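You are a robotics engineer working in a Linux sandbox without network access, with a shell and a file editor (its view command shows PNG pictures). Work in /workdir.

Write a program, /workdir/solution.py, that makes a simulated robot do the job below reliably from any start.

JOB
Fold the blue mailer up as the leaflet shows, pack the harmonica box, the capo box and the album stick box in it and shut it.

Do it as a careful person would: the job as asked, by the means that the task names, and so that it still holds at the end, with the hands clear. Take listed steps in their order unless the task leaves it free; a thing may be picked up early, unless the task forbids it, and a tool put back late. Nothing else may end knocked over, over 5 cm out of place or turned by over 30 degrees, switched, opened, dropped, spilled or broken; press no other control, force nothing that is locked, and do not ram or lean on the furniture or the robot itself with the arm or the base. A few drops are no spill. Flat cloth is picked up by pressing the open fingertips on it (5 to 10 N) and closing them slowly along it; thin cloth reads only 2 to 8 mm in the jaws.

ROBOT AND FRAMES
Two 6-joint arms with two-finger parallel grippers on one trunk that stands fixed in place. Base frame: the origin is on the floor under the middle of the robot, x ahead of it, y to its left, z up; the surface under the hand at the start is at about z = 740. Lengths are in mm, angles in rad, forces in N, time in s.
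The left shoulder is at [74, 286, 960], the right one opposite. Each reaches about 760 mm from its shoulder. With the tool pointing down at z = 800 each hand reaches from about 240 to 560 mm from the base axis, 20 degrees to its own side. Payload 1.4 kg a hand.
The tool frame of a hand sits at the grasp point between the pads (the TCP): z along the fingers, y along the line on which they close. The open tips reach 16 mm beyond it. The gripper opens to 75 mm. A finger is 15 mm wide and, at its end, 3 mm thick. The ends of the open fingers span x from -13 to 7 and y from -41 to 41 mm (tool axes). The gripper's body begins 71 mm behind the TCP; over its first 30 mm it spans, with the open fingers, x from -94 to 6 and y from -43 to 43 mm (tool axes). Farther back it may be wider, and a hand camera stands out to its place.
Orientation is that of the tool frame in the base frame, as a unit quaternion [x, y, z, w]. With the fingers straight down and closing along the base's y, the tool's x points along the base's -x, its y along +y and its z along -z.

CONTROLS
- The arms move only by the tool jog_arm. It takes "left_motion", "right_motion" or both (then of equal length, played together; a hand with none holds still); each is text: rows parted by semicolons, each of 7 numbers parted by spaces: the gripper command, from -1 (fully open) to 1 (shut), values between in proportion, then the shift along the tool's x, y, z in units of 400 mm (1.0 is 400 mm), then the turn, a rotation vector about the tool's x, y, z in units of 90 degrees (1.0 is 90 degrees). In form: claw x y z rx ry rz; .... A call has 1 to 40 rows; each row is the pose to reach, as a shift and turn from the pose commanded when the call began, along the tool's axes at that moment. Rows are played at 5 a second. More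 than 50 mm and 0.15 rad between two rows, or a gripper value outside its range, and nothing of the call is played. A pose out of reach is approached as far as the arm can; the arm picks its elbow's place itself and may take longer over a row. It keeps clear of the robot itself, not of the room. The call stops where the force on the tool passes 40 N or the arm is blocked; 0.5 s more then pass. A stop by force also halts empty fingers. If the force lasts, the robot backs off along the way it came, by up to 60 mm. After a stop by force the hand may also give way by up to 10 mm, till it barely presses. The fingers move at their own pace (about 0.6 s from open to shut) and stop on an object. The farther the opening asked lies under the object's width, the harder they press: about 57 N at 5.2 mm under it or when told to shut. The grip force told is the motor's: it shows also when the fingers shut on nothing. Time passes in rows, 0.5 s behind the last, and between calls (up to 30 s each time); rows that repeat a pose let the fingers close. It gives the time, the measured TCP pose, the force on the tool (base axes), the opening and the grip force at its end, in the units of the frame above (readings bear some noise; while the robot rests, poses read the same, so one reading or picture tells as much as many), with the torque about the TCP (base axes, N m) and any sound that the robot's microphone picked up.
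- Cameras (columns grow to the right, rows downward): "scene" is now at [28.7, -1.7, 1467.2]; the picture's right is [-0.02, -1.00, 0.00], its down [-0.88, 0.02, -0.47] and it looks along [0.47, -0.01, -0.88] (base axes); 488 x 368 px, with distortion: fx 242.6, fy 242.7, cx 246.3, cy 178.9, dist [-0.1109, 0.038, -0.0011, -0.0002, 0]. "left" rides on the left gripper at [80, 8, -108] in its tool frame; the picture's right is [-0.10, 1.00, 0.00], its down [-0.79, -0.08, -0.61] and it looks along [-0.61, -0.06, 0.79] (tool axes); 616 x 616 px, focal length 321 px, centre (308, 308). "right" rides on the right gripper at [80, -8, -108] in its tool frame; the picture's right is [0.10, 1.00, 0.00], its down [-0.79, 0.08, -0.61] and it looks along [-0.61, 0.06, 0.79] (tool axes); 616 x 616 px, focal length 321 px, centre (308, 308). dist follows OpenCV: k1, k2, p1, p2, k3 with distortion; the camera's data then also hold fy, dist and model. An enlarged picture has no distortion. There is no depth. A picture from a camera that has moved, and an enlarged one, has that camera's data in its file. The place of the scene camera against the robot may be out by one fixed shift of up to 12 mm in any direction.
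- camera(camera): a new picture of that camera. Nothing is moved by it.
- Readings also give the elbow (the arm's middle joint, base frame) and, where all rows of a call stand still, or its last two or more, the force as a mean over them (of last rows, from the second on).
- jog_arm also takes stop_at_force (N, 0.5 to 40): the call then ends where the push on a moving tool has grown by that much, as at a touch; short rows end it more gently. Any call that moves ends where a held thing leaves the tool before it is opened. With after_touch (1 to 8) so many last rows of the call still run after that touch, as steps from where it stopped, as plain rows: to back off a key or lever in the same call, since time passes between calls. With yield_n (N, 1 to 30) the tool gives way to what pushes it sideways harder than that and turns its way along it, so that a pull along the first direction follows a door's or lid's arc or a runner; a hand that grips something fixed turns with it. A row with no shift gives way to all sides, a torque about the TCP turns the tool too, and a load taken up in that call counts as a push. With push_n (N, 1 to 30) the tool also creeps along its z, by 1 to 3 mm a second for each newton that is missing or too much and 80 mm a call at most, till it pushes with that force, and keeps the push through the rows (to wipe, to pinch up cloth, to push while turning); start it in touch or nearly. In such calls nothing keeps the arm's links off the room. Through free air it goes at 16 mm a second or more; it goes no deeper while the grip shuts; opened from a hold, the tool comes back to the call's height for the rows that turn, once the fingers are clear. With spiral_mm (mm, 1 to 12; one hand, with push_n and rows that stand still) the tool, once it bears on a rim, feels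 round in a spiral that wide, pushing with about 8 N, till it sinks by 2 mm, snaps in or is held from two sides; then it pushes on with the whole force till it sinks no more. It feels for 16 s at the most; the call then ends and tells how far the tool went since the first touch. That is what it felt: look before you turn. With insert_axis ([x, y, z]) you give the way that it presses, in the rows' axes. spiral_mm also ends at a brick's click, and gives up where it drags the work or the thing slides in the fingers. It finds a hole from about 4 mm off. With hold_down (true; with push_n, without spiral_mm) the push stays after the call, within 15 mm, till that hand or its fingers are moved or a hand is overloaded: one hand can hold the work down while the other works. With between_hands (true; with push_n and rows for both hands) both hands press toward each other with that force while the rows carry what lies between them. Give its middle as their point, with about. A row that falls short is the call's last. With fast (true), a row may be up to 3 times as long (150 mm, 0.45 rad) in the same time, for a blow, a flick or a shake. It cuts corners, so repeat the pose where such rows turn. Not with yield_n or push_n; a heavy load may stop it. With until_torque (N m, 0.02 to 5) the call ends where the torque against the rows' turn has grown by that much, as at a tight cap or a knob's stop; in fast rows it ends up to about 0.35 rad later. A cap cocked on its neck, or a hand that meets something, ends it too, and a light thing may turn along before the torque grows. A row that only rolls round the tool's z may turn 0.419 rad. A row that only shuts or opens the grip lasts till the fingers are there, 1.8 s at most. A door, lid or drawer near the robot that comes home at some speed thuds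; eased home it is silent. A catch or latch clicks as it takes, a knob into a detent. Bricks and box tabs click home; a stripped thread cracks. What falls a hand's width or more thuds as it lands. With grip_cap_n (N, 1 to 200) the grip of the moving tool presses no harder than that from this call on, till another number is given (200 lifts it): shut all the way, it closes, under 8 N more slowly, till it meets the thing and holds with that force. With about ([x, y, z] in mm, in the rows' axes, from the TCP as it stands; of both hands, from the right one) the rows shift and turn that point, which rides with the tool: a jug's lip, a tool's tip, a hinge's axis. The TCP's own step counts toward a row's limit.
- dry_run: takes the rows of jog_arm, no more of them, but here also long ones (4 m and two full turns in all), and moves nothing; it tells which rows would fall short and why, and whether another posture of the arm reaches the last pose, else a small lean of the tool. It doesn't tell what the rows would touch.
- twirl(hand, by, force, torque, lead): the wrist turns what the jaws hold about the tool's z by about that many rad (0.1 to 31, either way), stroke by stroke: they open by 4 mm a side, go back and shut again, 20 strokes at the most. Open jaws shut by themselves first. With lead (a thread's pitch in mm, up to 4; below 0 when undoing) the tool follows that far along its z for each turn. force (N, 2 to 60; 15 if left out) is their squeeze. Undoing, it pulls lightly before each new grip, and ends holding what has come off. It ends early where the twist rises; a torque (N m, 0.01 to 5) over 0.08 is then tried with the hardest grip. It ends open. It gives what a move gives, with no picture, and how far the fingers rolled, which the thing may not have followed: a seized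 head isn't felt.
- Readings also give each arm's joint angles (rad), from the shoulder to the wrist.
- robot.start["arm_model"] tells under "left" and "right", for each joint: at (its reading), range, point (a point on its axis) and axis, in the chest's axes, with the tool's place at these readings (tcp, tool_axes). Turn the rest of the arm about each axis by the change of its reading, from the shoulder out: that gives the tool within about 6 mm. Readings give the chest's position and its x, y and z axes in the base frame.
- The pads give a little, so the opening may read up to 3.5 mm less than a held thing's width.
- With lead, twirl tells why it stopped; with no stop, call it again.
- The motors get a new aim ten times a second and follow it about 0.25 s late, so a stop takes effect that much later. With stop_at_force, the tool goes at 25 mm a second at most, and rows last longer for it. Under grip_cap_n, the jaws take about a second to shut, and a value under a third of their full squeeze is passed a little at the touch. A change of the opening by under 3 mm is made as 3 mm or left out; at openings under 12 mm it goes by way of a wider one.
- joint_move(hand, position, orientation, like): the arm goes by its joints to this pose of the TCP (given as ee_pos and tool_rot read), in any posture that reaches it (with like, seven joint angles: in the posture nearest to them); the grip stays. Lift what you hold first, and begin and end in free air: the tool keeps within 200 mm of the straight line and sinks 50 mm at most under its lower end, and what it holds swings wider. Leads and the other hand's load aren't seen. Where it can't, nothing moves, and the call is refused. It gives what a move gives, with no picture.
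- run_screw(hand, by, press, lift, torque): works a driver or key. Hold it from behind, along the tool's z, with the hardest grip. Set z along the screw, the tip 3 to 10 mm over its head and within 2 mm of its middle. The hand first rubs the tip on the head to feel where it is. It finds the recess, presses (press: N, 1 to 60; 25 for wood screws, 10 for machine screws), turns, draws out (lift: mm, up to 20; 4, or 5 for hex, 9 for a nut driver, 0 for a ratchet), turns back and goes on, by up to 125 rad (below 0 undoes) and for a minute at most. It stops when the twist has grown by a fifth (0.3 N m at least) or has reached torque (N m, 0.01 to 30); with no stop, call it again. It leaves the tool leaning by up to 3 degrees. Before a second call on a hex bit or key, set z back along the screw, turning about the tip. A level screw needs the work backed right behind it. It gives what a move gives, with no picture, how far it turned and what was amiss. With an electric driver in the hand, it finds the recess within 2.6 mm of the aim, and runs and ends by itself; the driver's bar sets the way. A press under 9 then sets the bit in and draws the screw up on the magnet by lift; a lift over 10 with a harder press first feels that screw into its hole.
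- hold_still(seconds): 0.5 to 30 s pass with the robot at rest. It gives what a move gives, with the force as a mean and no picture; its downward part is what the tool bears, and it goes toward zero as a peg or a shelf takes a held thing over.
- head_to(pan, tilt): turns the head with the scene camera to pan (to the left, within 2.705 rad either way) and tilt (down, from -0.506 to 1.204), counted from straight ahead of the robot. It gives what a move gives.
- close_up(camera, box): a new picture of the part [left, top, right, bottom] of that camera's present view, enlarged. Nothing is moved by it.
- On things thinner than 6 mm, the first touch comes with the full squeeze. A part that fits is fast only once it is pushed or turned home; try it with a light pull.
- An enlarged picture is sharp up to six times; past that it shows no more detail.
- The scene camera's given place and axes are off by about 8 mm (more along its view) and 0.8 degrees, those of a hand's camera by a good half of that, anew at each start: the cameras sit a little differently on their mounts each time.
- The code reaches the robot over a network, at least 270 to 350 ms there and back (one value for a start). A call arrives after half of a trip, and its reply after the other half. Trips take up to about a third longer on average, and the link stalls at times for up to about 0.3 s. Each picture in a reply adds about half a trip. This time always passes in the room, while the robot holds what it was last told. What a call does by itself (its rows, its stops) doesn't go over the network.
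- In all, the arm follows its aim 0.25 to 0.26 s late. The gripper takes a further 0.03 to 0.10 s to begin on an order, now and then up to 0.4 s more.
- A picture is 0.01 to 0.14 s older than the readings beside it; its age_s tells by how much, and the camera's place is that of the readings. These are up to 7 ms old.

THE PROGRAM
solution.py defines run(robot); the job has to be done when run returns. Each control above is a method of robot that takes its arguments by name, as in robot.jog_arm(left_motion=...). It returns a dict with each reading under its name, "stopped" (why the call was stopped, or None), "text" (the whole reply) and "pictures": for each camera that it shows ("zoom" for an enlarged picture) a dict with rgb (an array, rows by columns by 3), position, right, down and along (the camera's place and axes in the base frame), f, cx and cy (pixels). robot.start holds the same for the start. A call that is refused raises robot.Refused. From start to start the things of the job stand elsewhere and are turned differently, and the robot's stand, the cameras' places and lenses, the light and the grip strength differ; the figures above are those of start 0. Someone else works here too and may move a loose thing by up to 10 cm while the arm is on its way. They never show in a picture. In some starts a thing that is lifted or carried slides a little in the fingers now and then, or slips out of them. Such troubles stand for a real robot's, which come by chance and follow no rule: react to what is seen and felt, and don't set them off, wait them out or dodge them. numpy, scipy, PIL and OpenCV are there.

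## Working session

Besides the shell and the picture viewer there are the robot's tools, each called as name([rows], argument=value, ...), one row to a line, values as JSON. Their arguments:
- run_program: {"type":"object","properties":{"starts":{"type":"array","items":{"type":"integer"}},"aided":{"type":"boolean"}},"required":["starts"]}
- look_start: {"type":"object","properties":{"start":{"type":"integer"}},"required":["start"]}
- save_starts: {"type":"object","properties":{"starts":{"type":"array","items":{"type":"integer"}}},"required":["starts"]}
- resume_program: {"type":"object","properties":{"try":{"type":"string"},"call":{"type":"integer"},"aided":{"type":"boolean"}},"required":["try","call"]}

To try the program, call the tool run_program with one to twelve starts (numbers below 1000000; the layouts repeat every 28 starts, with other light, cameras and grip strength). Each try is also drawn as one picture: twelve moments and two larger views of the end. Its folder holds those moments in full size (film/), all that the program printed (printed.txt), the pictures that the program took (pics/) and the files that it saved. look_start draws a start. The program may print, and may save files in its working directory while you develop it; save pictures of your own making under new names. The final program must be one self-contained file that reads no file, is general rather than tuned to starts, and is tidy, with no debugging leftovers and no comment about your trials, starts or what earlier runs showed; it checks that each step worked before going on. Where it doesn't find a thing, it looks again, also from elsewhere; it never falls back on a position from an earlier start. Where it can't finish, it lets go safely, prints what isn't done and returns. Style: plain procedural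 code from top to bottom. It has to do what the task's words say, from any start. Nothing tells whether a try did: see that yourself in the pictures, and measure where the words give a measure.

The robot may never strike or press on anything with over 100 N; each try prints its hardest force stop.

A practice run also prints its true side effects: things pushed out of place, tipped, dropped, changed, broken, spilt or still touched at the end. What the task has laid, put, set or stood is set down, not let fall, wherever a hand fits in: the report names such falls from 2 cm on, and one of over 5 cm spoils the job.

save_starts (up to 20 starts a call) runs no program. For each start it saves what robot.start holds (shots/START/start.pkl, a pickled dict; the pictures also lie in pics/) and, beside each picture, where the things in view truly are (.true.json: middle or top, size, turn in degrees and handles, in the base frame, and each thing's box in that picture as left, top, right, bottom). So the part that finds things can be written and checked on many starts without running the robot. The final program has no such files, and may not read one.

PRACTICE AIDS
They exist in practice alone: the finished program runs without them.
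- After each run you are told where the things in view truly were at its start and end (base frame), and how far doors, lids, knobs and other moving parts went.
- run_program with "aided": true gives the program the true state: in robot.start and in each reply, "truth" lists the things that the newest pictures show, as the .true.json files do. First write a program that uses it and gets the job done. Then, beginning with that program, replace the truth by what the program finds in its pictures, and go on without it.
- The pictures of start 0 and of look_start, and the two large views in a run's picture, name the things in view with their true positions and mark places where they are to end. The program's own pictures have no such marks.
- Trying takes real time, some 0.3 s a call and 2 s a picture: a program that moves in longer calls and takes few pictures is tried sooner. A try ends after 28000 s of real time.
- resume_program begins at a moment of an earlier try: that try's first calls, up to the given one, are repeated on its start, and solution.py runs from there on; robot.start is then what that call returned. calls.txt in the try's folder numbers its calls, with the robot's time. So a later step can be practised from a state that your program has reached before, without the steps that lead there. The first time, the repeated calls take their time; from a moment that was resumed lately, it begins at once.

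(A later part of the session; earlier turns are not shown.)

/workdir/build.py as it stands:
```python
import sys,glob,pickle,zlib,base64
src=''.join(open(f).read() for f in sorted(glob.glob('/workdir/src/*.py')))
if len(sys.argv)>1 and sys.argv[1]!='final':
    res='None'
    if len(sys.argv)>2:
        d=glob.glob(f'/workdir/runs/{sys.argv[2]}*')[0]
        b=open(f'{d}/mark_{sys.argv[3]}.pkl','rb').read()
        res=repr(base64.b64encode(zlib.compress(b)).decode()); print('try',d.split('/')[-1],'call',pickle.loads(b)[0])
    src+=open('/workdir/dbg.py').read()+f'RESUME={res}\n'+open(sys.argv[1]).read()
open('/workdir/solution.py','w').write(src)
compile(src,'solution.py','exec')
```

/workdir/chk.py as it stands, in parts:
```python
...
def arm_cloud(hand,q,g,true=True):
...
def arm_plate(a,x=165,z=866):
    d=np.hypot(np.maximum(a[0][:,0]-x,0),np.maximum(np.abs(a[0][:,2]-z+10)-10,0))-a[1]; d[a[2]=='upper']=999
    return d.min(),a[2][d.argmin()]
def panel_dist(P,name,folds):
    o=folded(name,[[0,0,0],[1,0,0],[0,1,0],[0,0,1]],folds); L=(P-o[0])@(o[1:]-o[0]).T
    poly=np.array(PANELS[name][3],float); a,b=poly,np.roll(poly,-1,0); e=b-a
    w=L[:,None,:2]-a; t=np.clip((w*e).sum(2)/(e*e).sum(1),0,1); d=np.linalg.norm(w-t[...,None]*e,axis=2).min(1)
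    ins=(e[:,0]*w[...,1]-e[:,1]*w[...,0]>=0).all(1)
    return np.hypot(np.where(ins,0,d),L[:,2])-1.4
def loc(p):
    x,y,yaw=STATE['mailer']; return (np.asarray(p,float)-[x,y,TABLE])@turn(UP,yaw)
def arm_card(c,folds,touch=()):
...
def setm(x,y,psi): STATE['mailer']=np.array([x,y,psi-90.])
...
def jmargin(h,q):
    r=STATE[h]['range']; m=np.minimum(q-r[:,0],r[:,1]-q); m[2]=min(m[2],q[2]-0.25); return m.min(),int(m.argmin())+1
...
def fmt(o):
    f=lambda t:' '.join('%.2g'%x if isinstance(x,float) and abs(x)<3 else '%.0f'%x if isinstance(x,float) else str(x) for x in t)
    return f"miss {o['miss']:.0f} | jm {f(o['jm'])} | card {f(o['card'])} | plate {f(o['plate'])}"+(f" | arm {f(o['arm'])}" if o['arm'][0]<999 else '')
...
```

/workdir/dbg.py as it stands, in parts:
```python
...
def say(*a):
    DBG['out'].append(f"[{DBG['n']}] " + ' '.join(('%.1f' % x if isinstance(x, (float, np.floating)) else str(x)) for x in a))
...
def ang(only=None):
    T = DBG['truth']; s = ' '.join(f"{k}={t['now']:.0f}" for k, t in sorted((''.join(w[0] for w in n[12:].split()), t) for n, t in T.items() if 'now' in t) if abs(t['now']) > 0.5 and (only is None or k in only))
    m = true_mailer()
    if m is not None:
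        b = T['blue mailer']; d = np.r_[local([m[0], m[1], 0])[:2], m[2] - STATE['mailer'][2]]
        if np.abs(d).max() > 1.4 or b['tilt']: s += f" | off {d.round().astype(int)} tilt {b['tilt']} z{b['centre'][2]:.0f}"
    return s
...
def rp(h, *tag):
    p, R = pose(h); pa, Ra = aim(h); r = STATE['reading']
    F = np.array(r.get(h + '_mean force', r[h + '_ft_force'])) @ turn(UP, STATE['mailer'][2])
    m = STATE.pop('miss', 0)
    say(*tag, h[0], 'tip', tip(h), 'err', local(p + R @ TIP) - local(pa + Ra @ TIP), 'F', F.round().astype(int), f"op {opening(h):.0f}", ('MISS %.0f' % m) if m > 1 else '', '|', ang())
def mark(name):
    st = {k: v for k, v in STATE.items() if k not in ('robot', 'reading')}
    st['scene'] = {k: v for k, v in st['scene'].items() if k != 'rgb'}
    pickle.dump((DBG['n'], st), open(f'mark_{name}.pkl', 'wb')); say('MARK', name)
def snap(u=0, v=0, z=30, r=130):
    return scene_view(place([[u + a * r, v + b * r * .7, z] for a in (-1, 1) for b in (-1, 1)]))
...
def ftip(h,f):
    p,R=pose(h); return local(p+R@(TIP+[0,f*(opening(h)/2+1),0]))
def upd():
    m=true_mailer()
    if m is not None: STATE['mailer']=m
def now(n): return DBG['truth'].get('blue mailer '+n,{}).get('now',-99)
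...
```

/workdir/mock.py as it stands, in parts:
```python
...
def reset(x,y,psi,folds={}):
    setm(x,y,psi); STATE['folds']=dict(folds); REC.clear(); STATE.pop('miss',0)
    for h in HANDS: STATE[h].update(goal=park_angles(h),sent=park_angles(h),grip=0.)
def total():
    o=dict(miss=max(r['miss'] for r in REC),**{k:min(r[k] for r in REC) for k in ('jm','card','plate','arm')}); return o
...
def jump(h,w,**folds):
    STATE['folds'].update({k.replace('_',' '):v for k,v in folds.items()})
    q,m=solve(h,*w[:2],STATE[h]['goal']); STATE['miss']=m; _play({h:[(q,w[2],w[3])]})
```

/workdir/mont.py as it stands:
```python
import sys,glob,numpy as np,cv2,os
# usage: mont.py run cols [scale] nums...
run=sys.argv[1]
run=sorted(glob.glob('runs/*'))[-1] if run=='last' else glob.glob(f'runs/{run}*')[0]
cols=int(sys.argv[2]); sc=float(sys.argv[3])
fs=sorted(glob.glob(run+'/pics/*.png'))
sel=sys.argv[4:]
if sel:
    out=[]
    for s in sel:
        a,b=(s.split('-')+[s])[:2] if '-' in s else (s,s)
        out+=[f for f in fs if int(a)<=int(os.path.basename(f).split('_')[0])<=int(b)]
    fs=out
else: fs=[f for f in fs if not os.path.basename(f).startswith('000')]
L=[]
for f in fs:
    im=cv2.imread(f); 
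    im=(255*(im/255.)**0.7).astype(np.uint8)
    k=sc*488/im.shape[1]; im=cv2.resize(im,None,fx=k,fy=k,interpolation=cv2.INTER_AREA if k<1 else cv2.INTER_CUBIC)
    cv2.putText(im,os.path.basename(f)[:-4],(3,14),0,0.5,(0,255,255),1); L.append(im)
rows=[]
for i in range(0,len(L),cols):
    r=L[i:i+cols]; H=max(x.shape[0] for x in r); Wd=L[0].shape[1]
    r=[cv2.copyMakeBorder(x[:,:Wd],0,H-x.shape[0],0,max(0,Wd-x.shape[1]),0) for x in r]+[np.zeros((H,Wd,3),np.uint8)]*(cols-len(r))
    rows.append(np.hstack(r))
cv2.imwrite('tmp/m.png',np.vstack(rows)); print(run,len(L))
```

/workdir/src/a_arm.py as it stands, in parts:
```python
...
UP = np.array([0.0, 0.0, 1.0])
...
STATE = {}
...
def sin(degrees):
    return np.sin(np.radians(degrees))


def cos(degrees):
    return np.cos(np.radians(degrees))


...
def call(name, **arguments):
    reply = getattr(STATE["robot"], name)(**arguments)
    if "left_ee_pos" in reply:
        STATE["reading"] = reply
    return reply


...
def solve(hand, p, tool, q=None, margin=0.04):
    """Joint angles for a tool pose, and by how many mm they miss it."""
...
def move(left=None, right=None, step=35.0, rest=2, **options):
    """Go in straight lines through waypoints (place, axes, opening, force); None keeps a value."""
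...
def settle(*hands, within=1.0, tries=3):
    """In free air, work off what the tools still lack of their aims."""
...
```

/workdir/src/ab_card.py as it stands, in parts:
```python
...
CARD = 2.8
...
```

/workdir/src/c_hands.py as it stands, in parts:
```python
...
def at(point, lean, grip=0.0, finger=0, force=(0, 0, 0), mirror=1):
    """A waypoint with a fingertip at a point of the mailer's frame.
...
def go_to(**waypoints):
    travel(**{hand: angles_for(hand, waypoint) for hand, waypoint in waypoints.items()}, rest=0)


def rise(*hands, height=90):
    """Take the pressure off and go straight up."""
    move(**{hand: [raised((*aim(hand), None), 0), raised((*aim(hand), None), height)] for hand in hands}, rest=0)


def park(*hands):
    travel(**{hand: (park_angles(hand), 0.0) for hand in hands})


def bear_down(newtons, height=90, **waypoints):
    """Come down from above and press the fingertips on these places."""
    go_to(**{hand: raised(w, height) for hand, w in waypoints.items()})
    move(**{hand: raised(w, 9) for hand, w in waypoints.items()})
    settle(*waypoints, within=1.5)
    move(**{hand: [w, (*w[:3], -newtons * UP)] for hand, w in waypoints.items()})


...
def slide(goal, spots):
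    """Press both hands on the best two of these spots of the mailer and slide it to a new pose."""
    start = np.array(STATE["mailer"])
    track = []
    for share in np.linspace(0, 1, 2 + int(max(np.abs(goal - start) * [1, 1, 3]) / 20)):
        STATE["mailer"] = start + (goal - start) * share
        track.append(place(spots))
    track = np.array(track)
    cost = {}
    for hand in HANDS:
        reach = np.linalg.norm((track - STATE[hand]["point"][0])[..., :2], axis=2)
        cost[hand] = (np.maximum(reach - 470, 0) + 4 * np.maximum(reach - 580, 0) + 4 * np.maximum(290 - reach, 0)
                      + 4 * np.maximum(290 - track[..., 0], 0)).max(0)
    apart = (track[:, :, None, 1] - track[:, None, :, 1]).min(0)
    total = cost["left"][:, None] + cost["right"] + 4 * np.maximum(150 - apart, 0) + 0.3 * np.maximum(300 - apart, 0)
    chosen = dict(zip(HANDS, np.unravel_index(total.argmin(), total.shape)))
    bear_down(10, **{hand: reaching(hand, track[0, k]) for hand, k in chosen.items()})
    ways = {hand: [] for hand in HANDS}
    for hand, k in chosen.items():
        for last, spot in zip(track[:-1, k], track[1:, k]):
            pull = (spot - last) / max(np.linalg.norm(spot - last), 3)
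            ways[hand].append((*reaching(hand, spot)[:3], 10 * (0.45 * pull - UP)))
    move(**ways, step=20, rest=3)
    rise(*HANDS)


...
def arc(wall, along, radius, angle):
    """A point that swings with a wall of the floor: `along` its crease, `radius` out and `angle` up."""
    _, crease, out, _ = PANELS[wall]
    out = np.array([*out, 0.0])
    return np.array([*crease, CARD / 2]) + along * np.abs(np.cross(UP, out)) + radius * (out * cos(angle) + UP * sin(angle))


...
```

```bash
cd /workdir; cat $(ls -d runs/* | tail -1)/out.txt; python3 mont.py last 3 1
```

```text
[141] under [  73.  -124.9    3.6] r tip [  78.1 -105.    15.3] err [-2.2 -2.7 -1.5] F [ 1 -2  1] op 45  | bw=48 fw=15 liw=16 llw=28 lwt=-1 rwt=-1 | off [ 2  5 -2] tilt 0 z741
[142] 50 [  73.6 -105.9   42.4] r tip [ 78.6 -85.7  53.9] err [-1.7 -7.8 -5.2] F [-1 -2 -4] op 46  | bw=48 fw=45 liw=16 llw=28 lwt=-1 rwt=-1 | off [ 3  5 -2] tilt 0 z741
[143] rest [  76.2 -123.6    2.5] r tip [  81.4 -103.8   14.1] err [ 1.1 -4.7 -4.3] F [0 0 1] op 45  | bw=48 fw=16 liw=16 llw=28 lwt=-1 rwt=-1 | off [ 3  5 -2] tilt 0 z741
[144] 80 [ 79.5 -82.2  50.8] r tip [ 84.3 -61.7  62. ] err [  4.  -12.  -10.3] F [ 2 -5  0] op 46  | bw=46 fw=54 liw=17 llw=27 lwt=-1 rwt=-1 | off [ 4 15  4] tilt 0 z741
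[145] rest [  77.5 -117.3   16.8] r tip [ 82.8 -97.5  28.5] err [ 2.5 -0.8 -2.2] F [0 0 1] op 45  | bw=46 fw=25 liw=17 llw=27 lwt=-1 rwt=-1 | off [ 4 15  4] tilt 0 z741
[146] 110 [ 74.1 -32.4  59.6] r tip [ 79.6 -13.   71.8] err [-0.7  5.9  2.3] F [ 1 -2  0] op 45  | bw=46 fw=25 liw=17 lwt=-1 rbe=-1 rwt=-1 | off [ 4 15  4] tilt 0 z741
[148] rest [  77.8 -113.2   26.6] r tip [ 83.1 -93.4  38.3] err [ 2.8 -1.5 -3.9] F [0 0 1] op 45  | bw=46 fw=25 liw=17 llw=27 lwt=-1 rwt=-1 | off [ 4 15  4] tilt 0 z741
[149] 110 [ 74.4 -32.   59.3] r tip [ 79.8 -12.5  71.5] err [-0.4  6.3  1.9] F [ 1 -2  0] op 45  | bw=46 fw=25 liw=17 lwt=-1 rbe=-1 rwt=-1 | off [ 4 15  4] tilt 0 z741
[152] rest [  79.6 -115.    25.6] r tip [ 84.8 -95.1  37.2] err [ 4.5 -3.3 -5. ] F [0 0 1] op 45  | bw=46 fw=25 liw=17 llw=27 lwt=-1 rwt=-1 | off [ 4 15  4] tilt 0 z741
[153] 135 [ 76.8 -15.1  39.5] r tip [82.2  4.5 51.4] err [ 2.   1.4 -4.2] F [ 2 -3  0] op 45  | bw=46 fw=25 lwt=-1 rbe=-1 riw=16 rwt=-1 | off [ 4 15  4] tilt 0 z741
[154] rest [  76.1 -105.5   39.5] r tip [ 81.5 -85.7  51.3] err [1.2 0.2 0.3] F [-1  1  0] op 45  | bw=46 fw=25 liw=17 llw=27 lwt=-1 rwt=-1 | off [ 4 15  4] tilt 0 z741
[155] 155 [74.7 -5.8 20.1] r tip [80.  14.  31.7] err [-0.3 -1.  -6.8] F [ 2 -3  0] op 45  | bw=46 fw=25 lwt=-1 rbe=-1 riw=16 rwt=-1 | off [ 4 15  4] tilt 0 z741
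[157] rest [ 75.9 -99.8  46.5] r tip [ 81.3 -80.   58.2] err [1.  0.2 1.1] F [-1  1 -1] op 45  | bw=46 fw=25 liw=17 llw=27 lwt=-1 rwt=-1 | off [ 4 15  4] tilt 0 z741
[158] bw=46 fw=25 liw=17 llw=27 lwt=-1 rwt=-1 | off [ 4 15  4] tilt 0 z741
runs/026_start0 4
```

```bash
cd /workdir; cat > e.py <<'EOF'
def experiment():
    upd(); o=(-15,30,25); g=45; u=35
    bear_down(18,left=at((10,22,CARD),(-90,40,0)))
    go_to(right=at((u,-140,50),(o[0],10,o[2]),g,1)); move(right=at((u,-140,7),o,g,1)); settle('right')
    move(right=[at((u,-140,5),o,g,1),at((u,-122,5),o,g,1)],step=8); rp('right','under',ftip('right',1))
    B=lambda a,F=0: at(arc('front',u,58,a),o,np.interp(a,[60,90],[g,10]),1,force=F*np.array([0,sin(a),cos(a)]))
    last=0
    for top,wait in ((60,0),(85,0),(110,0),(110,10),(135,0),(150,0)):
        upd()
        move(right=[B(a,3) for a in np.arange(last+10,top+1,10)]+[B(top,3)],step=12); rp('right',top,ftip('right',1))
        if wait: call('hold_still',seconds=wait)
        if top in(110,150): snap(20,-40,40,170)
        last=max(top*0.4-15,5); got=now('front wall'); upd()
        move(right=[B(a) for a in np.arange(top-15,last,-15)]+[B(last)],step=12); rp('right','rest',ftip('right',1))
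        if got<top-30: return
    call('hold_still',seconds=20); say(ang())
EOF
python3 build.py e.py 024 back
```

```text
try 024_start0 call 131
```

resume_program(try="024_start0", call=131, aided=true)

```text
start 0: the program ran to its end; ended at 376 s after 23 calls; force stops 0; side effects: band mailer is still touched; band mailer front is still touched; band mailer back is still touched; picture: runs/027_start0/film.png
truly, at the start (base frame, mm): blue mailer middle [405.0, 129.0, 741.0], turned -77.0 degrees; harmonica box middle [435.0, -346.0, 756.0], turned 162.0 degrees; blue mailer inside top [409.0, 130.0, 743.0], turned -77.0 degrees; capo box middle [457.0, -277.0, 756.0], turned 162.0 degrees; album stick box middle [479.0, -209.0, 756.0], turned 162.0 degrees; blue mailer front wall middle [312.0, 107.0, 741.0], turned to 0.0 degrees (shut 90.0, open 0.0); blue mailer right front ear middle [342.0, -15.0, 741.0], turned to -0.0 degrees (shut 90.0, open 0.0); order board middle [457.0, -277.0, 744.0], turned 162.0 degrees; blue mailer right inner wall middle [455.0, -84.0, 741.0], turned to 0.0 degrees (shut 90.0, open 0.0); blue mailer right wall top middle [446.0, -46.0, 741.0], turned to 0.0 degrees (shut 90.0, open 0.0); blue mailer left front ear middle [284.0, 231.0, 741.0], turned to -0.0 degrees (shut 90.0, open 0.0); blue mailer right outer wall middle [437.0, -7.0, 741.0], turned to -0.0 degrees (shut 90.0, open 0.0); blue mailer left outer wall middle [373.0, 265.0, 741.0], turned to -0.0 degrees (shut 90.0, open 0.0); blue mailer back wall middle [498.0, 151.0, 741.0], turned to -0.0 degrees (shut 90.0, open 0.0); blue mailer right back ear middle [525.0, 28.0, 741.0], turned to 0.0 degrees (shut 90.0, open 0.0); blue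 mailer left wall top middle [364.0, 304.0, 741.0], turned to 0.0 degrees (shut 90.0, open 0.0)
truly, at the end (base frame, mm): blue mailer middle [404.0, 195.0, 741.0], turned -77.0 degrees; harmonica box middle [435.0, -346.0, 756.0], turned 162.0 degrees; blue mailer inside top [408.0, 196.0, 743.0], turned -77.0 degrees; capo box middle [457.0, -277.0, 756.0], turned 162.0 degrees; blue mailer front wall middle [320.0, 175.0, 766.0], turned to 42.4 degrees (shut 90.0, open 0.0); blue mailer back wall middle [490.0, 215.0, 764.0], turned to 37.1 degrees (shut 90.0, open 0.0); blue mailer right front ear middle [350.0, 52.0, 765.0], turned to 0.0 degrees (shut 90.0, open 0.0); blue mailer left outer wall middle [371.0, 331.0, 742.0], turned to 0.1 degrees (shut 90.0, open 0.0); blue mailer right outer wall middle [436.0, 59.0, 742.0], turned to 0.1 degrees (shut 90.0, open 0.0); blue mailer left back ear middle [459.0, 338.0, 763.0], turned to 0.2 degrees (shut 90.0, open 0.0); blue mailer right back ear middle [518.0, 92.0, 762.0], turned to -1.3 degrees (shut 90.0, open 0.0); blue mailer lid middle [562.0, 233.0, 820.0], turned to 0.0 degrees (shut 90.0, open 0.0); blue mailer left front ear middle [292.0, 298.0, 765.0], turned to 0.0 degrees (shut 90.0, open 0.0); blue mailer right wall top middle [446.0, 20.0, 742.0], turned to -1.4 degrees (shut 90.0, open 0.0); blue mailer left wall top middle [362.0, 370.0, 742.0], turned to -1.4 degrees (shut 90.0, open 0.0); blue mailer left lid wing middle [528.0, 344.0, 830.0], turned to 27.4 degrees (shut 90.0, open 0.0)
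truly, parts that move: blue mailer front wall turns from 90 (shut) to 0 (open) degrees: 0 at the start, 0 to 112.7 on the way, 42.4 at the end; blue mailer right front ear turns from 90 (shut) to 0 (open) degrees: -0 at the start, -0 to -0 on the way, 0 at the end; blue mailer right inner wall turns from 90 (shut) to 0 (open) degrees: 0 at the start, 0 to 0 on the way, 0 at the end; blue mailer right wall top turns from 90 (shut) to 0 (open) degrees: 0 at the start, -1.4 to 0 on the way, -1.4 at the end; blue mailer left front ear turns from 90 (shut) to 0 (open) degrees: -0 at the start, -0 to -0 on the way, 0 at the end; blue mailer right outer wall turns from 90 (shut) to 0 (open) degrees: -0 at the start, -0 to 0.2 on the way, 0.1 at the end; blue mailer left outer wall turns from 90 (shut) to 0 (open) degrees: -0 at the start, -0 to 0.2 on the way, 0.1 at the end; blue mailer back wall turns from 90 (shut) to 0 (open) degrees: -0 at the start, -0 to 47.7 on the way, 37.1 at the end
```

```bash
cd /workdir; cat $(ls -d runs/* | tail -1)/out.txt; python3 mont.py last 3 1
```

```text
[141] under [  32.9 -123.     4.5] r tip [  38.1 -103.2   16.4] err [-2.2 -0.9 -0.4] F [ 1 -1  1] op 45  | bw=38 fw=15 lwt=-1 rbe=-1 rwt=-1 | off [ 1  5 -2] tilt 0 z741
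[142] 60 [ 31.6 -90.5  50.4] r tip [ 36.8 -70.5  62.2] err [-3.5 -2.2 -1.2] F [ 1 -4 -1] op 46  | bw=38 fw=61 lwt=-1 rbe=-1 rwt=-1
[143] rest [  36.9 -122.     6.7] r tip [  42.1 -102.    18.2] err [ 1.8 -5.4 -4.1] F [ 1 -1  2] op 45  | bw=38 fw=22 lwt=-1 rbe=-1 rwt=-1
[144] 85 [ 33.2 -66.8  60.3] r tip [ 35.3 -59.2  64.9] err [-1.7 -2.6  1.2] F [ 2 -5  1] op 16  | bw=38 fw=84 lwt=-1 rbe=-1 rwt=-1
[145] rest [  37.4 -114.3   18. ] r tip [ 42.7 -94.4  29.6] err [ 2.4 -0.3 -2.4] F [0 0 1] op 45  | bw=37 fw=41 lwt=-1 rbe=-1 rwt=-1
[146] 110 [ 33.  -36.8  59.5] r tip [ 34.4 -31.7  62.7] err [-1.9  2.5  3.8] F [ 2 -5  3] op 10  | bw=37 fw=111 lwt=-1 rbe=-1 rwt=-1
[148] rest [  38.4 -111.4   25.6] r tip [ 43.5 -91.7  37.3] err [ 3.3 -1.7 -4. ] F [0 0 1] op 45  | bw=37 fw=58 lwt=-1 rbe=-1 rwt=-1
[149] 110 [ 32.5 -35.8  60.3] r tip [ 33.9 -30.6  63.6] err [-2.4  3.5  4.7] F [ 2 -4  1] op 11  | bw=37 fw=112 lwt=-1 rbe=-1 rwt=-1
[152] rest [  39.8 -111.5   26. ] r tip [ 45.  -91.9  37.6] err [ 4.8 -1.8 -3.7] F [0 0 1] op 45  | bw=37 fw=66 lwt=-1 rbe=-1 rwt=-1
[153] 135 [ 39.4 -15.8  36.4] r tip [ 40.8 -10.7  39.6] err [ 4.5  2.3 -5.9] F [ 2 -2  0] op 10  | bw=37 fw=66 lwt=-1 rbe=-1 rwt=-1
[154] rest [  36.6 -100.5   40.6] r tip [ 42.2 -81.   52.6] err [1.9 3.4 3. ] F [-1  1  1] op 45  | bw=37 fw=42 lwt=-1 rbe=-1 rwt=-1
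runs/027_start0 3
```

```bash
cd /workdir; cat > e.py <<'EOF'
def experiment():
    upd(); o=(-15,30,25); g=45; u=35
    bear_down(18,left=at((0,30,CARD),(-90,40,-10)))
    go_to(right=at((u,-140,50),(o[0],10,o[2]),g,1)); move(right=at((u,-140,7),o,g,1)); settle('right')
    move(right=[at((u,-140,5),o,g,1),at((u,-122,5),o,g,1)],step=8); rp('right','under',ftip('right',1))
    B=lambda a,F=0,r=56,g=0: at(arc('front',u,r,a),o,g,1,force=F*np.array([0,sin(a),cos(a)]))
    move(right=[B(a,3,58,45) for a in np.arange(10,81,10)],step=12); rp('right',80)
    move(right=[B(a,0,58,45) for a in (60,40,20,10)]+[B(10,0,85,45)],step=12);  move(right=B(10,0,85,0),rest=4); rp('right','rest'); upd()
    mark('f80')
    last=10
    for top,wait in ((110,20),(130,0),(130,10),(145,10),(160,10)):
        upd()
        move(right=[B(a,4 if a>now('front wall') else 0,52) for a in np.arange(last+10,top+1,10)]+[B(top,4,52)],step=12); rp('right',top)
        if wait: call('hold_still',seconds=wait); say(ang(['fw']))
        if top in(130,160): snap(20,-40,40,170)
        last=30; got=now('front wall'); upd()
        move(right=[B(a,0,52) for a in np.arange(top-15,last,-15)]+[B(last,0,52)],step=12); rp('right','rest')
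        if got<top-30: return
    call('hold_still',seconds=30); say(ang())
EOF
python3 build.py e.py 024 back
```

```text
try 024_start0 call 131
```

resume_program(try="024_start0", call=131, aided=true)

```text
start 0: the program ran to its end; ended at 465 s after 31 calls; force stops 0; side effects: band mailer is still touched; band mailer back is still touched; picture: runs/028_start0/film.png
truly, at the start (base frame, mm): blue mailer middle [405.0, 129.0, 741.0], turned -77.0 degrees; harmonica box middle [435.0, -346.0, 756.0], turned 162.0 degrees; blue mailer inside top [409.0, 130.0, 743.0], turned -77.0 degrees; capo box middle [457.0, -277.0, 756.0], turned 162.0 degrees; album stick box middle [479.0, -209.0, 756.0], turned 162.0 degrees; blue mailer front wall middle [312.0, 107.0, 741.0], turned to 0.0 degrees (shut 90.0, open 0.0); blue mailer right front ear middle [342.0, -15.0, 741.0], turned to -0.0 degrees (shut 90.0, open 0.0); order board middle [457.0, -277.0, 744.0], turned 162.0 degrees; blue mailer right inner wall middle [455.0, -84.0, 741.0], turned to 0.0 degrees (shut 90.0, open 0.0); blue mailer right wall top middle [446.0, -46.0, 741.0], turned to 0.0 degrees (shut 90.0, open 0.0); blue mailer left front ear middle [284.0, 231.0, 741.0], turned to -0.0 degrees (shut 90.0, open 0.0); blue mailer right outer wall middle [437.0, -7.0, 741.0], turned to -0.0 degrees (shut 90.0, open 0.0); blue mailer left outer wall middle [373.0, 265.0, 741.0], turned to -0.0 degrees (shut 90.0, open 0.0); blue mailer back wall middle [498.0, 151.0, 741.0], turned to -0.0 degrees (shut 90.0, open 0.0); blue mailer right back ear middle [525.0, 28.0, 741.0], turned to 0.0 degrees (shut 90.0, open 0.0); blue mailer left wall top middle [364.0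, 304.0, 741.0], turned to 0.0 degrees (shut 90.0, open 0.0)
truly, at the end (base frame, mm): blue mailer middle [406.0, 195.0, 741.0], turned -76.0 degrees; harmonica box middle [435.0, -346.0, 756.0], turned 162.0 degrees; blue mailer inside top [410.0, 195.0, 743.0], turned -76.0 degrees; capo box middle [457.0, -277.0, 756.0], turned 162.0 degrees; album stick box middle [479.0, -209.0, 756.0], turned 162.0 degrees; blue mailer back wall middle [497.0, 217.0, 753.0], turned to 18.9 degrees (shut 90.0, open 0.0); blue mailer front wall middle [348.0, 180.0, 778.0], turned to 88.6 degrees (shut 90.0, open 0.0); blue mailer right front ear middle [371.0, 57.0, 776.0], turned to -17.0 degrees (shut 90.0, open 0.0); blue mailer left outer wall middle [373.0, 330.0, 742.0], turned to 0.1 degrees (shut 90.0, open 0.0); blue mailer left back ear middle [466.0, 339.0, 753.0], turned to 0.2 degrees (shut 90.0, open 0.0); blue mailer left front ear middle [311.0, 300.0, 776.0], turned to -17.0 degrees (shut 90.0, open 0.0); blue mailer right back ear middle [526.0, 94.0, 752.0], turned to -1.3 degrees (shut 90.0, open 0.0); blue mailer right outer wall middle [440.0, 59.0, 742.0], turned to 0.1 degrees (shut 90.0, open 0.0); blue mailer lid middle [584.0, 238.0, 783.0], turned to -0.4 degrees (shut 90.0, open 0.0); blue mailer left wall top middle [363.0, 369.0, 742.0], turned to -1.3 degrees (shut 90.0, open 0.0); blue mailer right wall top middle [449.0, 20.0, 742.0], turned to -1.3 degrees (shut 90.0, open 0.0)
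truly, parts that move: blue mailer front wall turns from 90 (shut) to 0 (open) degrees: 0 at the start, 0 to 148.8 on the way, 88.6 at the end; blue mailer right front ear turns from 90 (shut) to 0 (open) degrees: -0 at the start, -34.9 to -0 on the way, -17 at the end; blue mailer right inner wall turns from 90 (shut) to 0 (open) degrees: 0 at the start, 0 to 0 on the way, 0 at the end; blue mailer right wall top turns from 90 (shut) to 0 (open) degrees: 0 at the start, -1.4 to 0 on the way, -1.3 at the end; blue mailer left front ear turns from 90 (shut) to 0 (open) degrees: -0 at the start, -34.9 to -0 on the way, -17 at the end; blue mailer right outer wall turns from 90 (shut) to 0 (open) degrees: -0 at the start, -0 to 0.2 on the way, 0.1 at the end; blue mailer left outer wall turns from 90 (shut) to 0 (open) degrees: -0 at the start, -0 to 0.2 on the way, 0.1 at the end; blue mailer back wall turns from 90 (shut) to 0 (open) degrees: -0 at the start, -0 to 47.7 on the way, 18.9 at the end
```

```bash
cd /workdir; cat $(ls -d runs/* | tail -1)/out.txt; python3 mont.py last 3 1
```

```text
[141] under [  33.7 -122.9    4.2] r tip [  39.  -103.2   15.9] err [-1.2 -0.9 -0.8] F [ 2 -1  1] op 45  | bw=20 fw=15 lwt=-1 rbe=-1 rwt=-1 | off [ 3  7 -2] tilt 0 z741
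[142] 80 r tip [ 38.6 -55.6  67. ] err [-1.6 -6.2 -3.3] F [ 1 -6  0] op 46  | bw=20 fw=70 lwt=-1 rbe=-1 rwt=-1 | off [ 3  7 -2] tilt 0 z741
[144] rest r tip [  38.  -145.8   10.8] err [ 2.7 -4.  -5.8] F [0 0 1] op 0  | bw=20 fw=25 llw=27 lwt=-1 rbe=-1 | off [ 3  7 -2] tilt 0 z741
[144] MARK f80
[145] 110 r tip [ 31.6 -38.   53.4] err [-3.6  2.4  2.6] F [ 1 -5  2] op 0  | bw=19 fw=113 lwt=-1 rbe=-1 rwt=-1
[146] fw=115
[147] rest r tip [  37.6 -104.4   24.9] err [ 2.3 -1.1 -3. ] F [0 0 1] op 0  | bw=19 fw=67 lwt=-1 rbe=-1 rwt=-1
[148] 130 r tip [ 32.9 -16.6  47.1] err [-2.3  8.1  5.3] F [ 1 -3  3] op 0  | bw=19 fw=134 lwt=-1 rbe=-1 rwt=-1
[150] rest r tip [  38.9 -104.1   24.5] err [ 3.7 -0.9 -3.4] F [0 1 1] op 0  | bw=19 fw=74 lwt=-1 rbe=-1 rwt=-1
[151] 130 r tip [ 33.6 -17.   48.7] err [-1.6  7.7  6.9] F [ 1 -3  3] op 0  | bw=19 fw=133 lwt=-1 rbe=-1 rwt=-1
[152] fw=134
[154] rest r tip [  37.6 -104.2   24.8] err [ 2.4 -1.1 -3.1] F [0 0 1] op 0  | bw=19 fw=79 lwt=-1 rbe=-1 rwt=-1
[155] 145 r tip [ 33.4 -10.7  41.7] err [-1.9  4.9 10. ] F [ 3 -6  7] op 0  | bw=19 fw=140 lfe=-11 lwt=-1 rbe=-1 rfe=-11 rwt=-1
[156] fw=141
[157] rest r tip [  38.  -103.3   24.9] err [ 2.8 -0.1 -3. ] F [0 0 1] op 0  | bw=19 fw=84 lfe=-1 lwt=-1 rbe=-1 rfe=-1 rwt=-1
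[158] 160 r tip [34.2 -7.2 36.7] err [-1.   2.1 17. ] F [ 4 -8 12] op 0  | bw=19 fw=146 lfe=-25 lwt=-1 rbe=-1 rfe=-25 rwt=-1
[159] fw=149
[161] rest r tip [  37.9 -105.3   24. ] err [ 2.7 -2.1 -3.9] F [0 0 1] op 0  | bw=19 fw=89 lfe=-17 lwt=-1 rbe=-1 rfe=-17 rwt=-1
[162] bw=19 fw=89 lfe=-17 lwt=-1 rbe=-1 rfe=-17 rwt=-1
runs/028_start0 4
```

```bash
cd /workdir
cat > t.py <<'EOF'
from mock import *
import itertools
base={'front':14,'left inner':16,'right inner':16,'left wing':28}
def clear(c,th,flex):
    f=dict(base,back=th,lid=8); f['right wing']=-flex; f['right back ear']=-flex
    P=loc(c[0]); return min((panel_dist(P,n,f)-c[1]).min() for n in ('back','lid','flap','right wing','right back ear'))
for x,y,psi in [(390,190,16),(390,120,0)]:
  res=[]
  setm(x,y,psi)
  for u,v,cam,tilt,pitch,g in itertools.product((50,85),(-30,),(-120,-90,-60,-30,30,60,90),(45,55,62),(-20,0,15,25,35),(0,)):
    o=(cam,-tilt if cam<0 else tilt,pitch)
    w=at((u,v,CARD),o,g); q,m=solve('right',*w[:2])
    if m>1 or jmargin('right',q)[0]<0.12: continue
    c=arm_cloud('right',q,g); k=arm_card(c,base)[0]; pl=arm_plate(c)[0]
    if k<5 or pl<20: continue
    th=[next((t for t in range(100,160,4) if clear(c,t,fl)<4),160) for fl in (0,25)]
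    res.append((th[1],th[0],u,v,o,round(k),round(pl)))
  res.sort(reverse=True); print(x,y,psi)
  for u in (50,85):
    for r in [r for r in res if r[2]==u][:5]: print('  ',r)
EOF
time python3 t.py
```

```text
390 190 16
   (124, 124, 50, -30, (30, 45, 25), 7, 83)
   (124, 124, 50, -30, (30, 45, 15), 8, 66)
   (112, 108, 50, -30, (-120, -45, 15), 7, 51)
   (100, 100, 50, -30, (-30, -45, 35), 7, 133)
   (100, 100, 50, -30, (-60, -45, 35), 7, 127)
   (136, 128, 85, -30, (30, 45, 25), 8, 91)
   (136, 128, 85, -30, (30, 45, 15), 8, 73)
   (136, 124, 85, -30, (30, 45, 35), 7, 113)
   (124, 108, 85, -30, (-120, -45, 15), 7, 60)
   (124, 104, 85, -30, (-120, -45, 0), 11, 85)
390 120 0
   (124, 124, 50, -30, (30, 45, 25), 7, 45)
   (124, 124, 50, -30, (30, 45, 15), 8, 40)
   (124, 120, 50, -30, (60, 45, 15), 13, 76)
   (112, 108, 50, -30, (60, 45, 25), 13, 98)
   (112, 108, 50, -30, (-120, -45, 15), 7, 30)
   (136, 128, 85, -30, (30, 45, 25), 8, 44)
   (136, 128, 85, -30, (30, 45, 15), 8, 39)
   (136, 124, 85, -30, (30, 45, 35), 7, 52)
   (128, 120, 85, -30, (60, 45, 15), 13, 76)
   (128, 116, 85, -30, (60, 45, 25), 13, 98)
real	0m5.567s
user	0m5.594s
sys	0m0.064s
```

```bash
cd /workdir; cat > e.py <<'EOF'
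def experiment():
    rise('right',height=50); upd(); ho=(30,45,22)
    bear_down(15,60,right=at((68,-28,CARD),ho)); rp('right','hold'); upd()
    B=lambda u,r,a,F,pitch=15,down=0: at(arc('back',u,r,a),(-90,55,pitch),force=F*np.array([0,-sin(a),cos(a)])-down*UP)
    move(left=[B(-180,140,5,0),B(-75,140,5,0)],step=15); rp('left','under')
    for u,r,a,F,p in ((-75,140,30,1,15),(-75,135,55,2,15),(-72,115,75,2.5,10),(-68,95,95,3,0),(-65,90,116,3.5,0)):
        move(left=B(u,r,a,F,p),step=12); rp('left',a)
    snap(0,0,100,220); rp('right')
    move(left=B(-65,90,119,3,0,1.5),right=[at((68,-28,CARD),ho),at((72,-34,12),ho)]); rp('left')
    move(right=at((190,-110,50),ho)); rp('left','alone')
    for a in (130,140,148):
        move(left=B(-65,88,a,4,0,1),step=8); rp('left',a)
    snap(0,0,70,220)
    call('hold_still',seconds=8); rp('left')
    move(left=[B(-65,90,130,2,0),B(-65,95,110,0,0),B(-65,100,80,0,0),B(-200,110,75,0,0)],step=15); rp('left','away')
    park('left','right'); say(ang()); snap(0,30,60,260)
    mark('back')
EOF
python3 build.py e.py 024 bent
```

```text
try 024_start0 call 119
```

resume_program(try="024_start0", call=119, aided=true)

```text
start 0: the program ran to its end; ended at 345 s after 23 calls; force stops 0; side effects: none; picture: runs/029_start0/film.png
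truly, at the start (base frame, mm): blue mailer middle [405.0, 129.0, 741.0], turned -77.0 degrees; harmonica box middle [435.0, -346.0, 756.0], turned 162.0 degrees; blue mailer inside top [409.0, 130.0, 743.0], turned -77.0 degrees; capo box middle [457.0, -277.0, 756.0], turned 162.0 degrees; album stick box middle [479.0, -209.0, 756.0], turned 162.0 degrees; blue mailer front wall middle [312.0, 107.0, 741.0], turned to 0.0 degrees (shut 90.0, open 0.0); blue mailer right front ear middle [342.0, -15.0, 741.0], turned to -0.0 degrees (shut 90.0, open 0.0); order board middle [457.0, -277.0, 744.0], turned 162.0 degrees; blue mailer right inner wall middle [455.0, -84.0, 741.0], turned to 0.0 degrees (shut 90.0, open 0.0); blue mailer right wall top middle [446.0, -46.0, 741.0], turned to 0.0 degrees (shut 90.0, open 0.0); blue mailer left front ear middle [284.0, 231.0, 741.0], turned to -0.0 degrees (shut 90.0, open 0.0); blue mailer right outer wall middle [437.0, -7.0, 741.0], turned to -0.0 degrees (shut 90.0, open 0.0); blue mailer left outer wall middle [373.0, 265.0, 741.0], turned to -0.0 degrees (shut 90.0, open 0.0); blue mailer back wall middle [498.0, 151.0, 741.0], turned to -0.0 degrees (shut 90.0, open 0.0); blue mailer right back ear middle [525.0, 28.0, 741.0], turned to 0.0 degrees (shut 90.0, open 0.0); blue mailer left wall top middle [364.0, 304.0, 741.0], turned to 0.0 degrees (shut 90.0, open 0.0)
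truly, at the end (base frame, mm): blue mailer middle [374.0, 185.0, 741.0], turned -70.0 degrees; harmonica box middle [435.0, -346.0, 756.0], turned 162.0 degrees; blue mailer inside top [378.0, 186.0, 743.0], turned -70.0 degrees; capo box middle [457.0, -277.0, 756.0], turned 162.0 degrees; album stick box middle [479.0, -209.0, 756.0], turned 162.0 degrees; blue mailer left lid wing middle [392.0, 316.0, 872.0], turned to 26.6 degrees (shut 90.0, open 0.0); blue mailer left inner wall middle [298.0, 389.0, 751.0], turned to 17.0 degrees (shut 90.0, open 0.0); blue mailer left wall top middle [311.0, 354.0, 742.0], turned to -1.1 degrees (shut 90.0, open 0.0); blue mailer left back ear middle [390.0, 326.0, 776.0], turned to -0.7 degrees (shut 90.0, open 0.0); blue mailer left outer wall middle [325.0, 316.0, 742.0], turned to 0.1 degrees (shut 90.0, open 0.0); blue mailer tuck flap middle [452.0, 214.0, 961.0], turned to 0.0 degrees (shut 90.0, open 0.0); blue mailer left front ear middle [243.0, 271.0, 750.0], turned to -0.0 degrees (shut 90.0, open 0.0); blue mailer lid middle [444.0, 211.0, 871.0], turned to 1.4 degrees (shut 90.0, open 0.0); purple mini plug middle [542.0, 607.0, 754.0], turned 90.0 degrees; order board middle [457.0, -277.0, 744.0], turned 162.0 degrees; red mini plug middle [542.0, 639.0, 754.0], turned 90.0 degrees
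truly, parts that move: blue mailer front wall turns from 90 (shut) to 0 (open) degrees: 0 at the start, 0 to 14.8 on the way, 14.8 at the end; blue mailer right front ear turns from 90 (shut) to 0 (open) degrees: -0 at the start, -0 to 1.2 on the way, 1.1 at the end; blue mailer right inner wall turns from 90 (shut) to 0 (open) degrees: 0 at the start, 0 to 16.4 on the way, 16.4 at the end; blue mailer right wall top turns from 90 (shut) to 0 (open) degrees: 0 at the start, -1.5 to 0 on the way, -0.1 at the end; blue mailer left front ear turns from 90 (shut) to 0 (open) degrees: -0 at the start, -0 to -0 on the way, -0 at the end; blue mailer right outer wall turns from 90 (shut) to 0 (open) degrees: -0 at the start, -0 to 2.2 on the way, 0 at the end; blue mailer left outer wall turns from 90 (shut) to 0 (open) degrees: -0 at the start, -0 to 0.1 on the way, 0.1 at the end; blue mailer back wall turns from 90 (shut) to 0 (open) degrees: -0 at the start, -0 to 142 on the way, 82.6 at the end
```

```bash
cd /workdir; cat $(ls -d runs/* | tail -1)/out.txt; python3 mont.py last 3 1
```

```text
[125] hold r tip [ 69.5 -26.6   0.4] err [ 1.5  1.4 -2.4] F [ 3 -4 13] op 0  | bw=16 fw=14 liw=16 llw=20 riw=16 rwt=-1
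[126] under l tip [-78.7 196.5   7.8] err [-3.7 -1.9 -5.8] F [-2  3 -2] op 0  | bw=16 fw=15 llw=37 riw=16 rwt=-1 | off [ 4  9 -5] tilt 0 z741
[127] 30 l tip [-77.7 180.7  64.9] err [-2.7  0.4 -6.5] F [-2  3 -2] op 0  | bw=30 fw=15 llw=54 riw=16 rwt=-1 | off [ 5 12 -6] tilt 0 z742
[128] 55 l tip [-81.8 138.  104.8] err [-6.8  1.6 -7.2] F [-2  4 -3] op 0  | bw=55 fw=15 l=3 llw=50 rfe=1 riw=16 row=2 | off [ 5 12 -7] tilt 2 z745
[129] 75 l tip [-83.5  97.9 110.1] err [-11.5   9.1  -2.4] F [-5  5  0] op 0  | bw=79 fw=15 l=4 llw=50 rfe=1 riw=16 row=1 | off [ 7 13 -7] tilt 1 z743
[130] 95 l tip [-69.9  47.8  93.3] err [-1.9 -2.9 -2.7] F [1 0 1] op 0  | bw=110 fw=15 l=4 llw=27 rfe=1 | off [ 5 10 -5] tilt 0 z741
[131] 116 l tip [-67.5  11.1  78.4] err [-2.5 -8.5 -3.9] F [-1  3  0] op 0  | bw=132 fw=15 l=3 llw=27 rfe=1 rlw=-3 | off [ 5  9 -5] tilt 0 z741
[132] r tip [ 70.2 -23.   -0.7] err [ 2.   4.1 -3.5] F [ 1 -2 11] op 0  | bw=132 fw=15 l=3 llw=27 rfe=1 rlw=-3 | off [ 5  9 -5] tilt 0 z741
[133] l tip [-67.4   8.   76.4] err [-2.4 -7.4 -3.7] F [0 2 1] op 0  | bw=130 fw=15 l=2 llw=27 rfe=1 rlw=-1 | off [ 4  3 -3] tilt 0 z741
[134] alone l tip [-67.    7.7  76.1] err [-2.  -7.7 -4. ] F [-1  2  0] op 0  | bw=130 l=2 llw=27 lwt=-1 rfe=1 riw=16 rlw=-1 | off [ 4  2 -2] tilt 0 z741
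[135] 130 l tip [-67.3  -8.   64.4] err [ -2.3 -10.4  -4.4] F [0 3 2] op 0  | bw=136 l=3 lbe=-2 llw=27 lwt=-1 rfe=1 riw=16 rlw=-1 | off [ 3 -9  1] tilt 0 z741
[136] 140 l tip [-65.7 -16.3  54.7] err [-0.7 -7.9 -3.2] F [0 1 5] op 0  | bw=138 l=3 lbe=-5 llw=27 lwt=-1 rfe=1 riw=16 rlw=-1 | off [  4 -20   3] tilt 0 z741
[137] 148 l tip [-64.7 -17.6  50.3] err [ 0.3 -2.   2.3] F [-1  2  8] op 0  | bw=141 l=3 lbe=-8 llw=27 lwt=-1 rfe=1 riw=16 rlw=-1 | off [  4 -20   3] tilt 0 z741
[139] l tip [-64.6 -19.   48.8] err [ 0.4 -3.4  0.8] F [0 2 6] op 0  | bw=142 l=3 lbe=-12 llw=27 lwt=-1 rfe=1 riw=16 rlw=-1 | off [  4 -20   3] tilt 0 z741
[140] away l tip [-201.9   88.2  108.6] err [-1.9  0.7  0.9] F [ 1 -3  0] op 0  | fw=15 lbe=-1 liw=17 llw=27 lwt=-1 rbe=-1 rfe=1 riw=16 | off [  3 -27   5] tilt 0 z741
[141] bw=83 l=1 lbe=-1 liw=17 llw=27 lwt=-1 | off [  3 -27   5] tilt 0 z741
[142] MARK back
runs/029_start0 3
```

View /workdir/tmp/m.png

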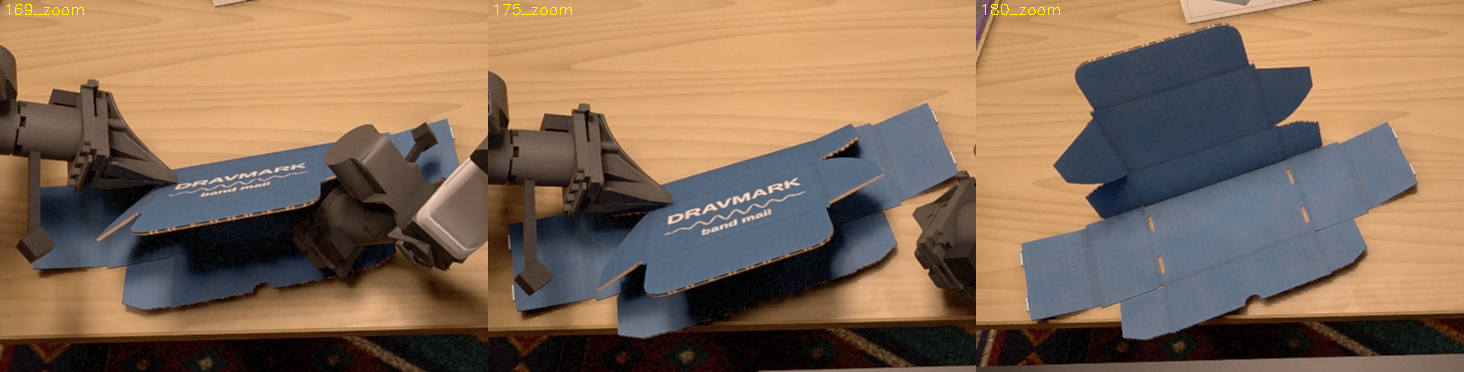

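```bash
cd /workdir
cp e.py old/e_back.py
python3 - <<'EOF'
s=open('src/c_hands.py').read()
s=s.replace("    track = np.array(track)\n","    track = track[0] + 1.35 * (np.array(track) - track[0])  # the fingertips creep over the card\n")
open('src/c_hands.py','w').write(s)
EOF
cat > t.py <<'EOF'
from mock import *
def front(hp,ho,o,u):
    g=45
    bear_down(15,left=at((*hp,CARD),ho))
    go_to(right=at((u,-140,50),(o[0],10,o[2]),g,1))
    move(right=[at((u,-140,5),o,g,1),at((u,-122,5),o,g,1)],step=12)
    for a in (30,60,80): jump('right',at(arc('front',u,58,a),o,g,1),front=a)
    for a in (100,120,140): jump('right',at(arc('front',u,52,a),o,0,1),front=a+3)
    c=arm_cloud('left',STATE['left']['goal'],0); P=loc(c[0])
    return min((panel_dist(P,n,dict(front=a))-c[1]).min() for a in range(80,146,8) for n in ('front','left front ear')), next(a for a in range(90,30,-3) if min((panel_dist(P,n,dict(back=a))-c[1]).min() for n in ('back','lid','flap','left back ear'))>0)
OPT['ignore']=('front',); OPT['card']=False
for x,y,psi in [(405,190,10)]:
  for hp,ho in [((-20,22),(180,0,0)),((-20,22),(180,0,15)),((-20,22),(180,0,25)),((-30,22),(180,0,25)),((-10,22),(180,0,35))]:
   for o,u in [((-15,30,25),35),((-15,30,25),50)]:
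    reset(x,y,psi,{'front':14,'left inner':16,'right inner':16,'left wing':28,'back':83})
    try: r=front(hp,ho,o,u); print(hp,ho,o,u,fmt(total()),np.round(r))
    except Trouble as e: print(x,y,psi,o,e)
EOF
python3 t.py
```

```text
(-20, 22) (180, 0, 0) (-15, 30, 25) 35 miss 0 | jm 0.27 4 | card 999 | plate 27 body | arm -25 j5 body [ 8. 78.]
(-20, 22) (180, 0, 0) (-15, 30, 25) 50 miss 0 | jm 0.27 4 | card 999 | plate 30 body | arm -25 j5 body [ 8. 78.]
(-20, 22) (180, 0, 15) (-15, 30, 25) 35 miss 0 | jm 0.28 4 | card 999 | plate 27 body | arm -6 j5 body [ 7. 90.]
(-20, 22) (180, 0, 15) (-15, 30, 25) 50 miss 0 | jm 0.28 4 | card 999 | plate 30 body | arm 2.7 body body [ 7. 90.]
(-20, 22) (180, 0, 25) (-15, 30, 25) 35 miss 0 | jm 0.28 4 | card 999 | plate 27 body | arm 2.1 body body [ 3. 90.]
(-20, 22) (180, 0, 25) (-15, 30, 25) 50 miss 0 | jm 0.28 4 | card 999 | plate 30 body | arm 3 body body [ 3. 90.]
(-30, 22) (180, 0, 25) (-15, 30, 25) 35 miss 0 | jm 0.28 4 | card 999 | plate 27 body | arm 4 body body [ 3. 90.]
(-30, 22) (180, 0, 25) (-15, 30, 25) 50 miss 0 | jm 0.28 4 | card 999 | plate 30 body | arm 3 body body [ 3. 90.]
(-10, 22) (180, 0, 35) (-15, 30, 25) 35 miss 0 | jm 0.28 4 | card 999 | plate 27 body | arm 4 body body [ 2. 90.]
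(-10, 22) (180, 0, 35) (-15, 30, 25) 50 miss 0 | jm 0.28 4 | card 999 | plate 30 body | arm 3 body body [ 2. 90.]
```

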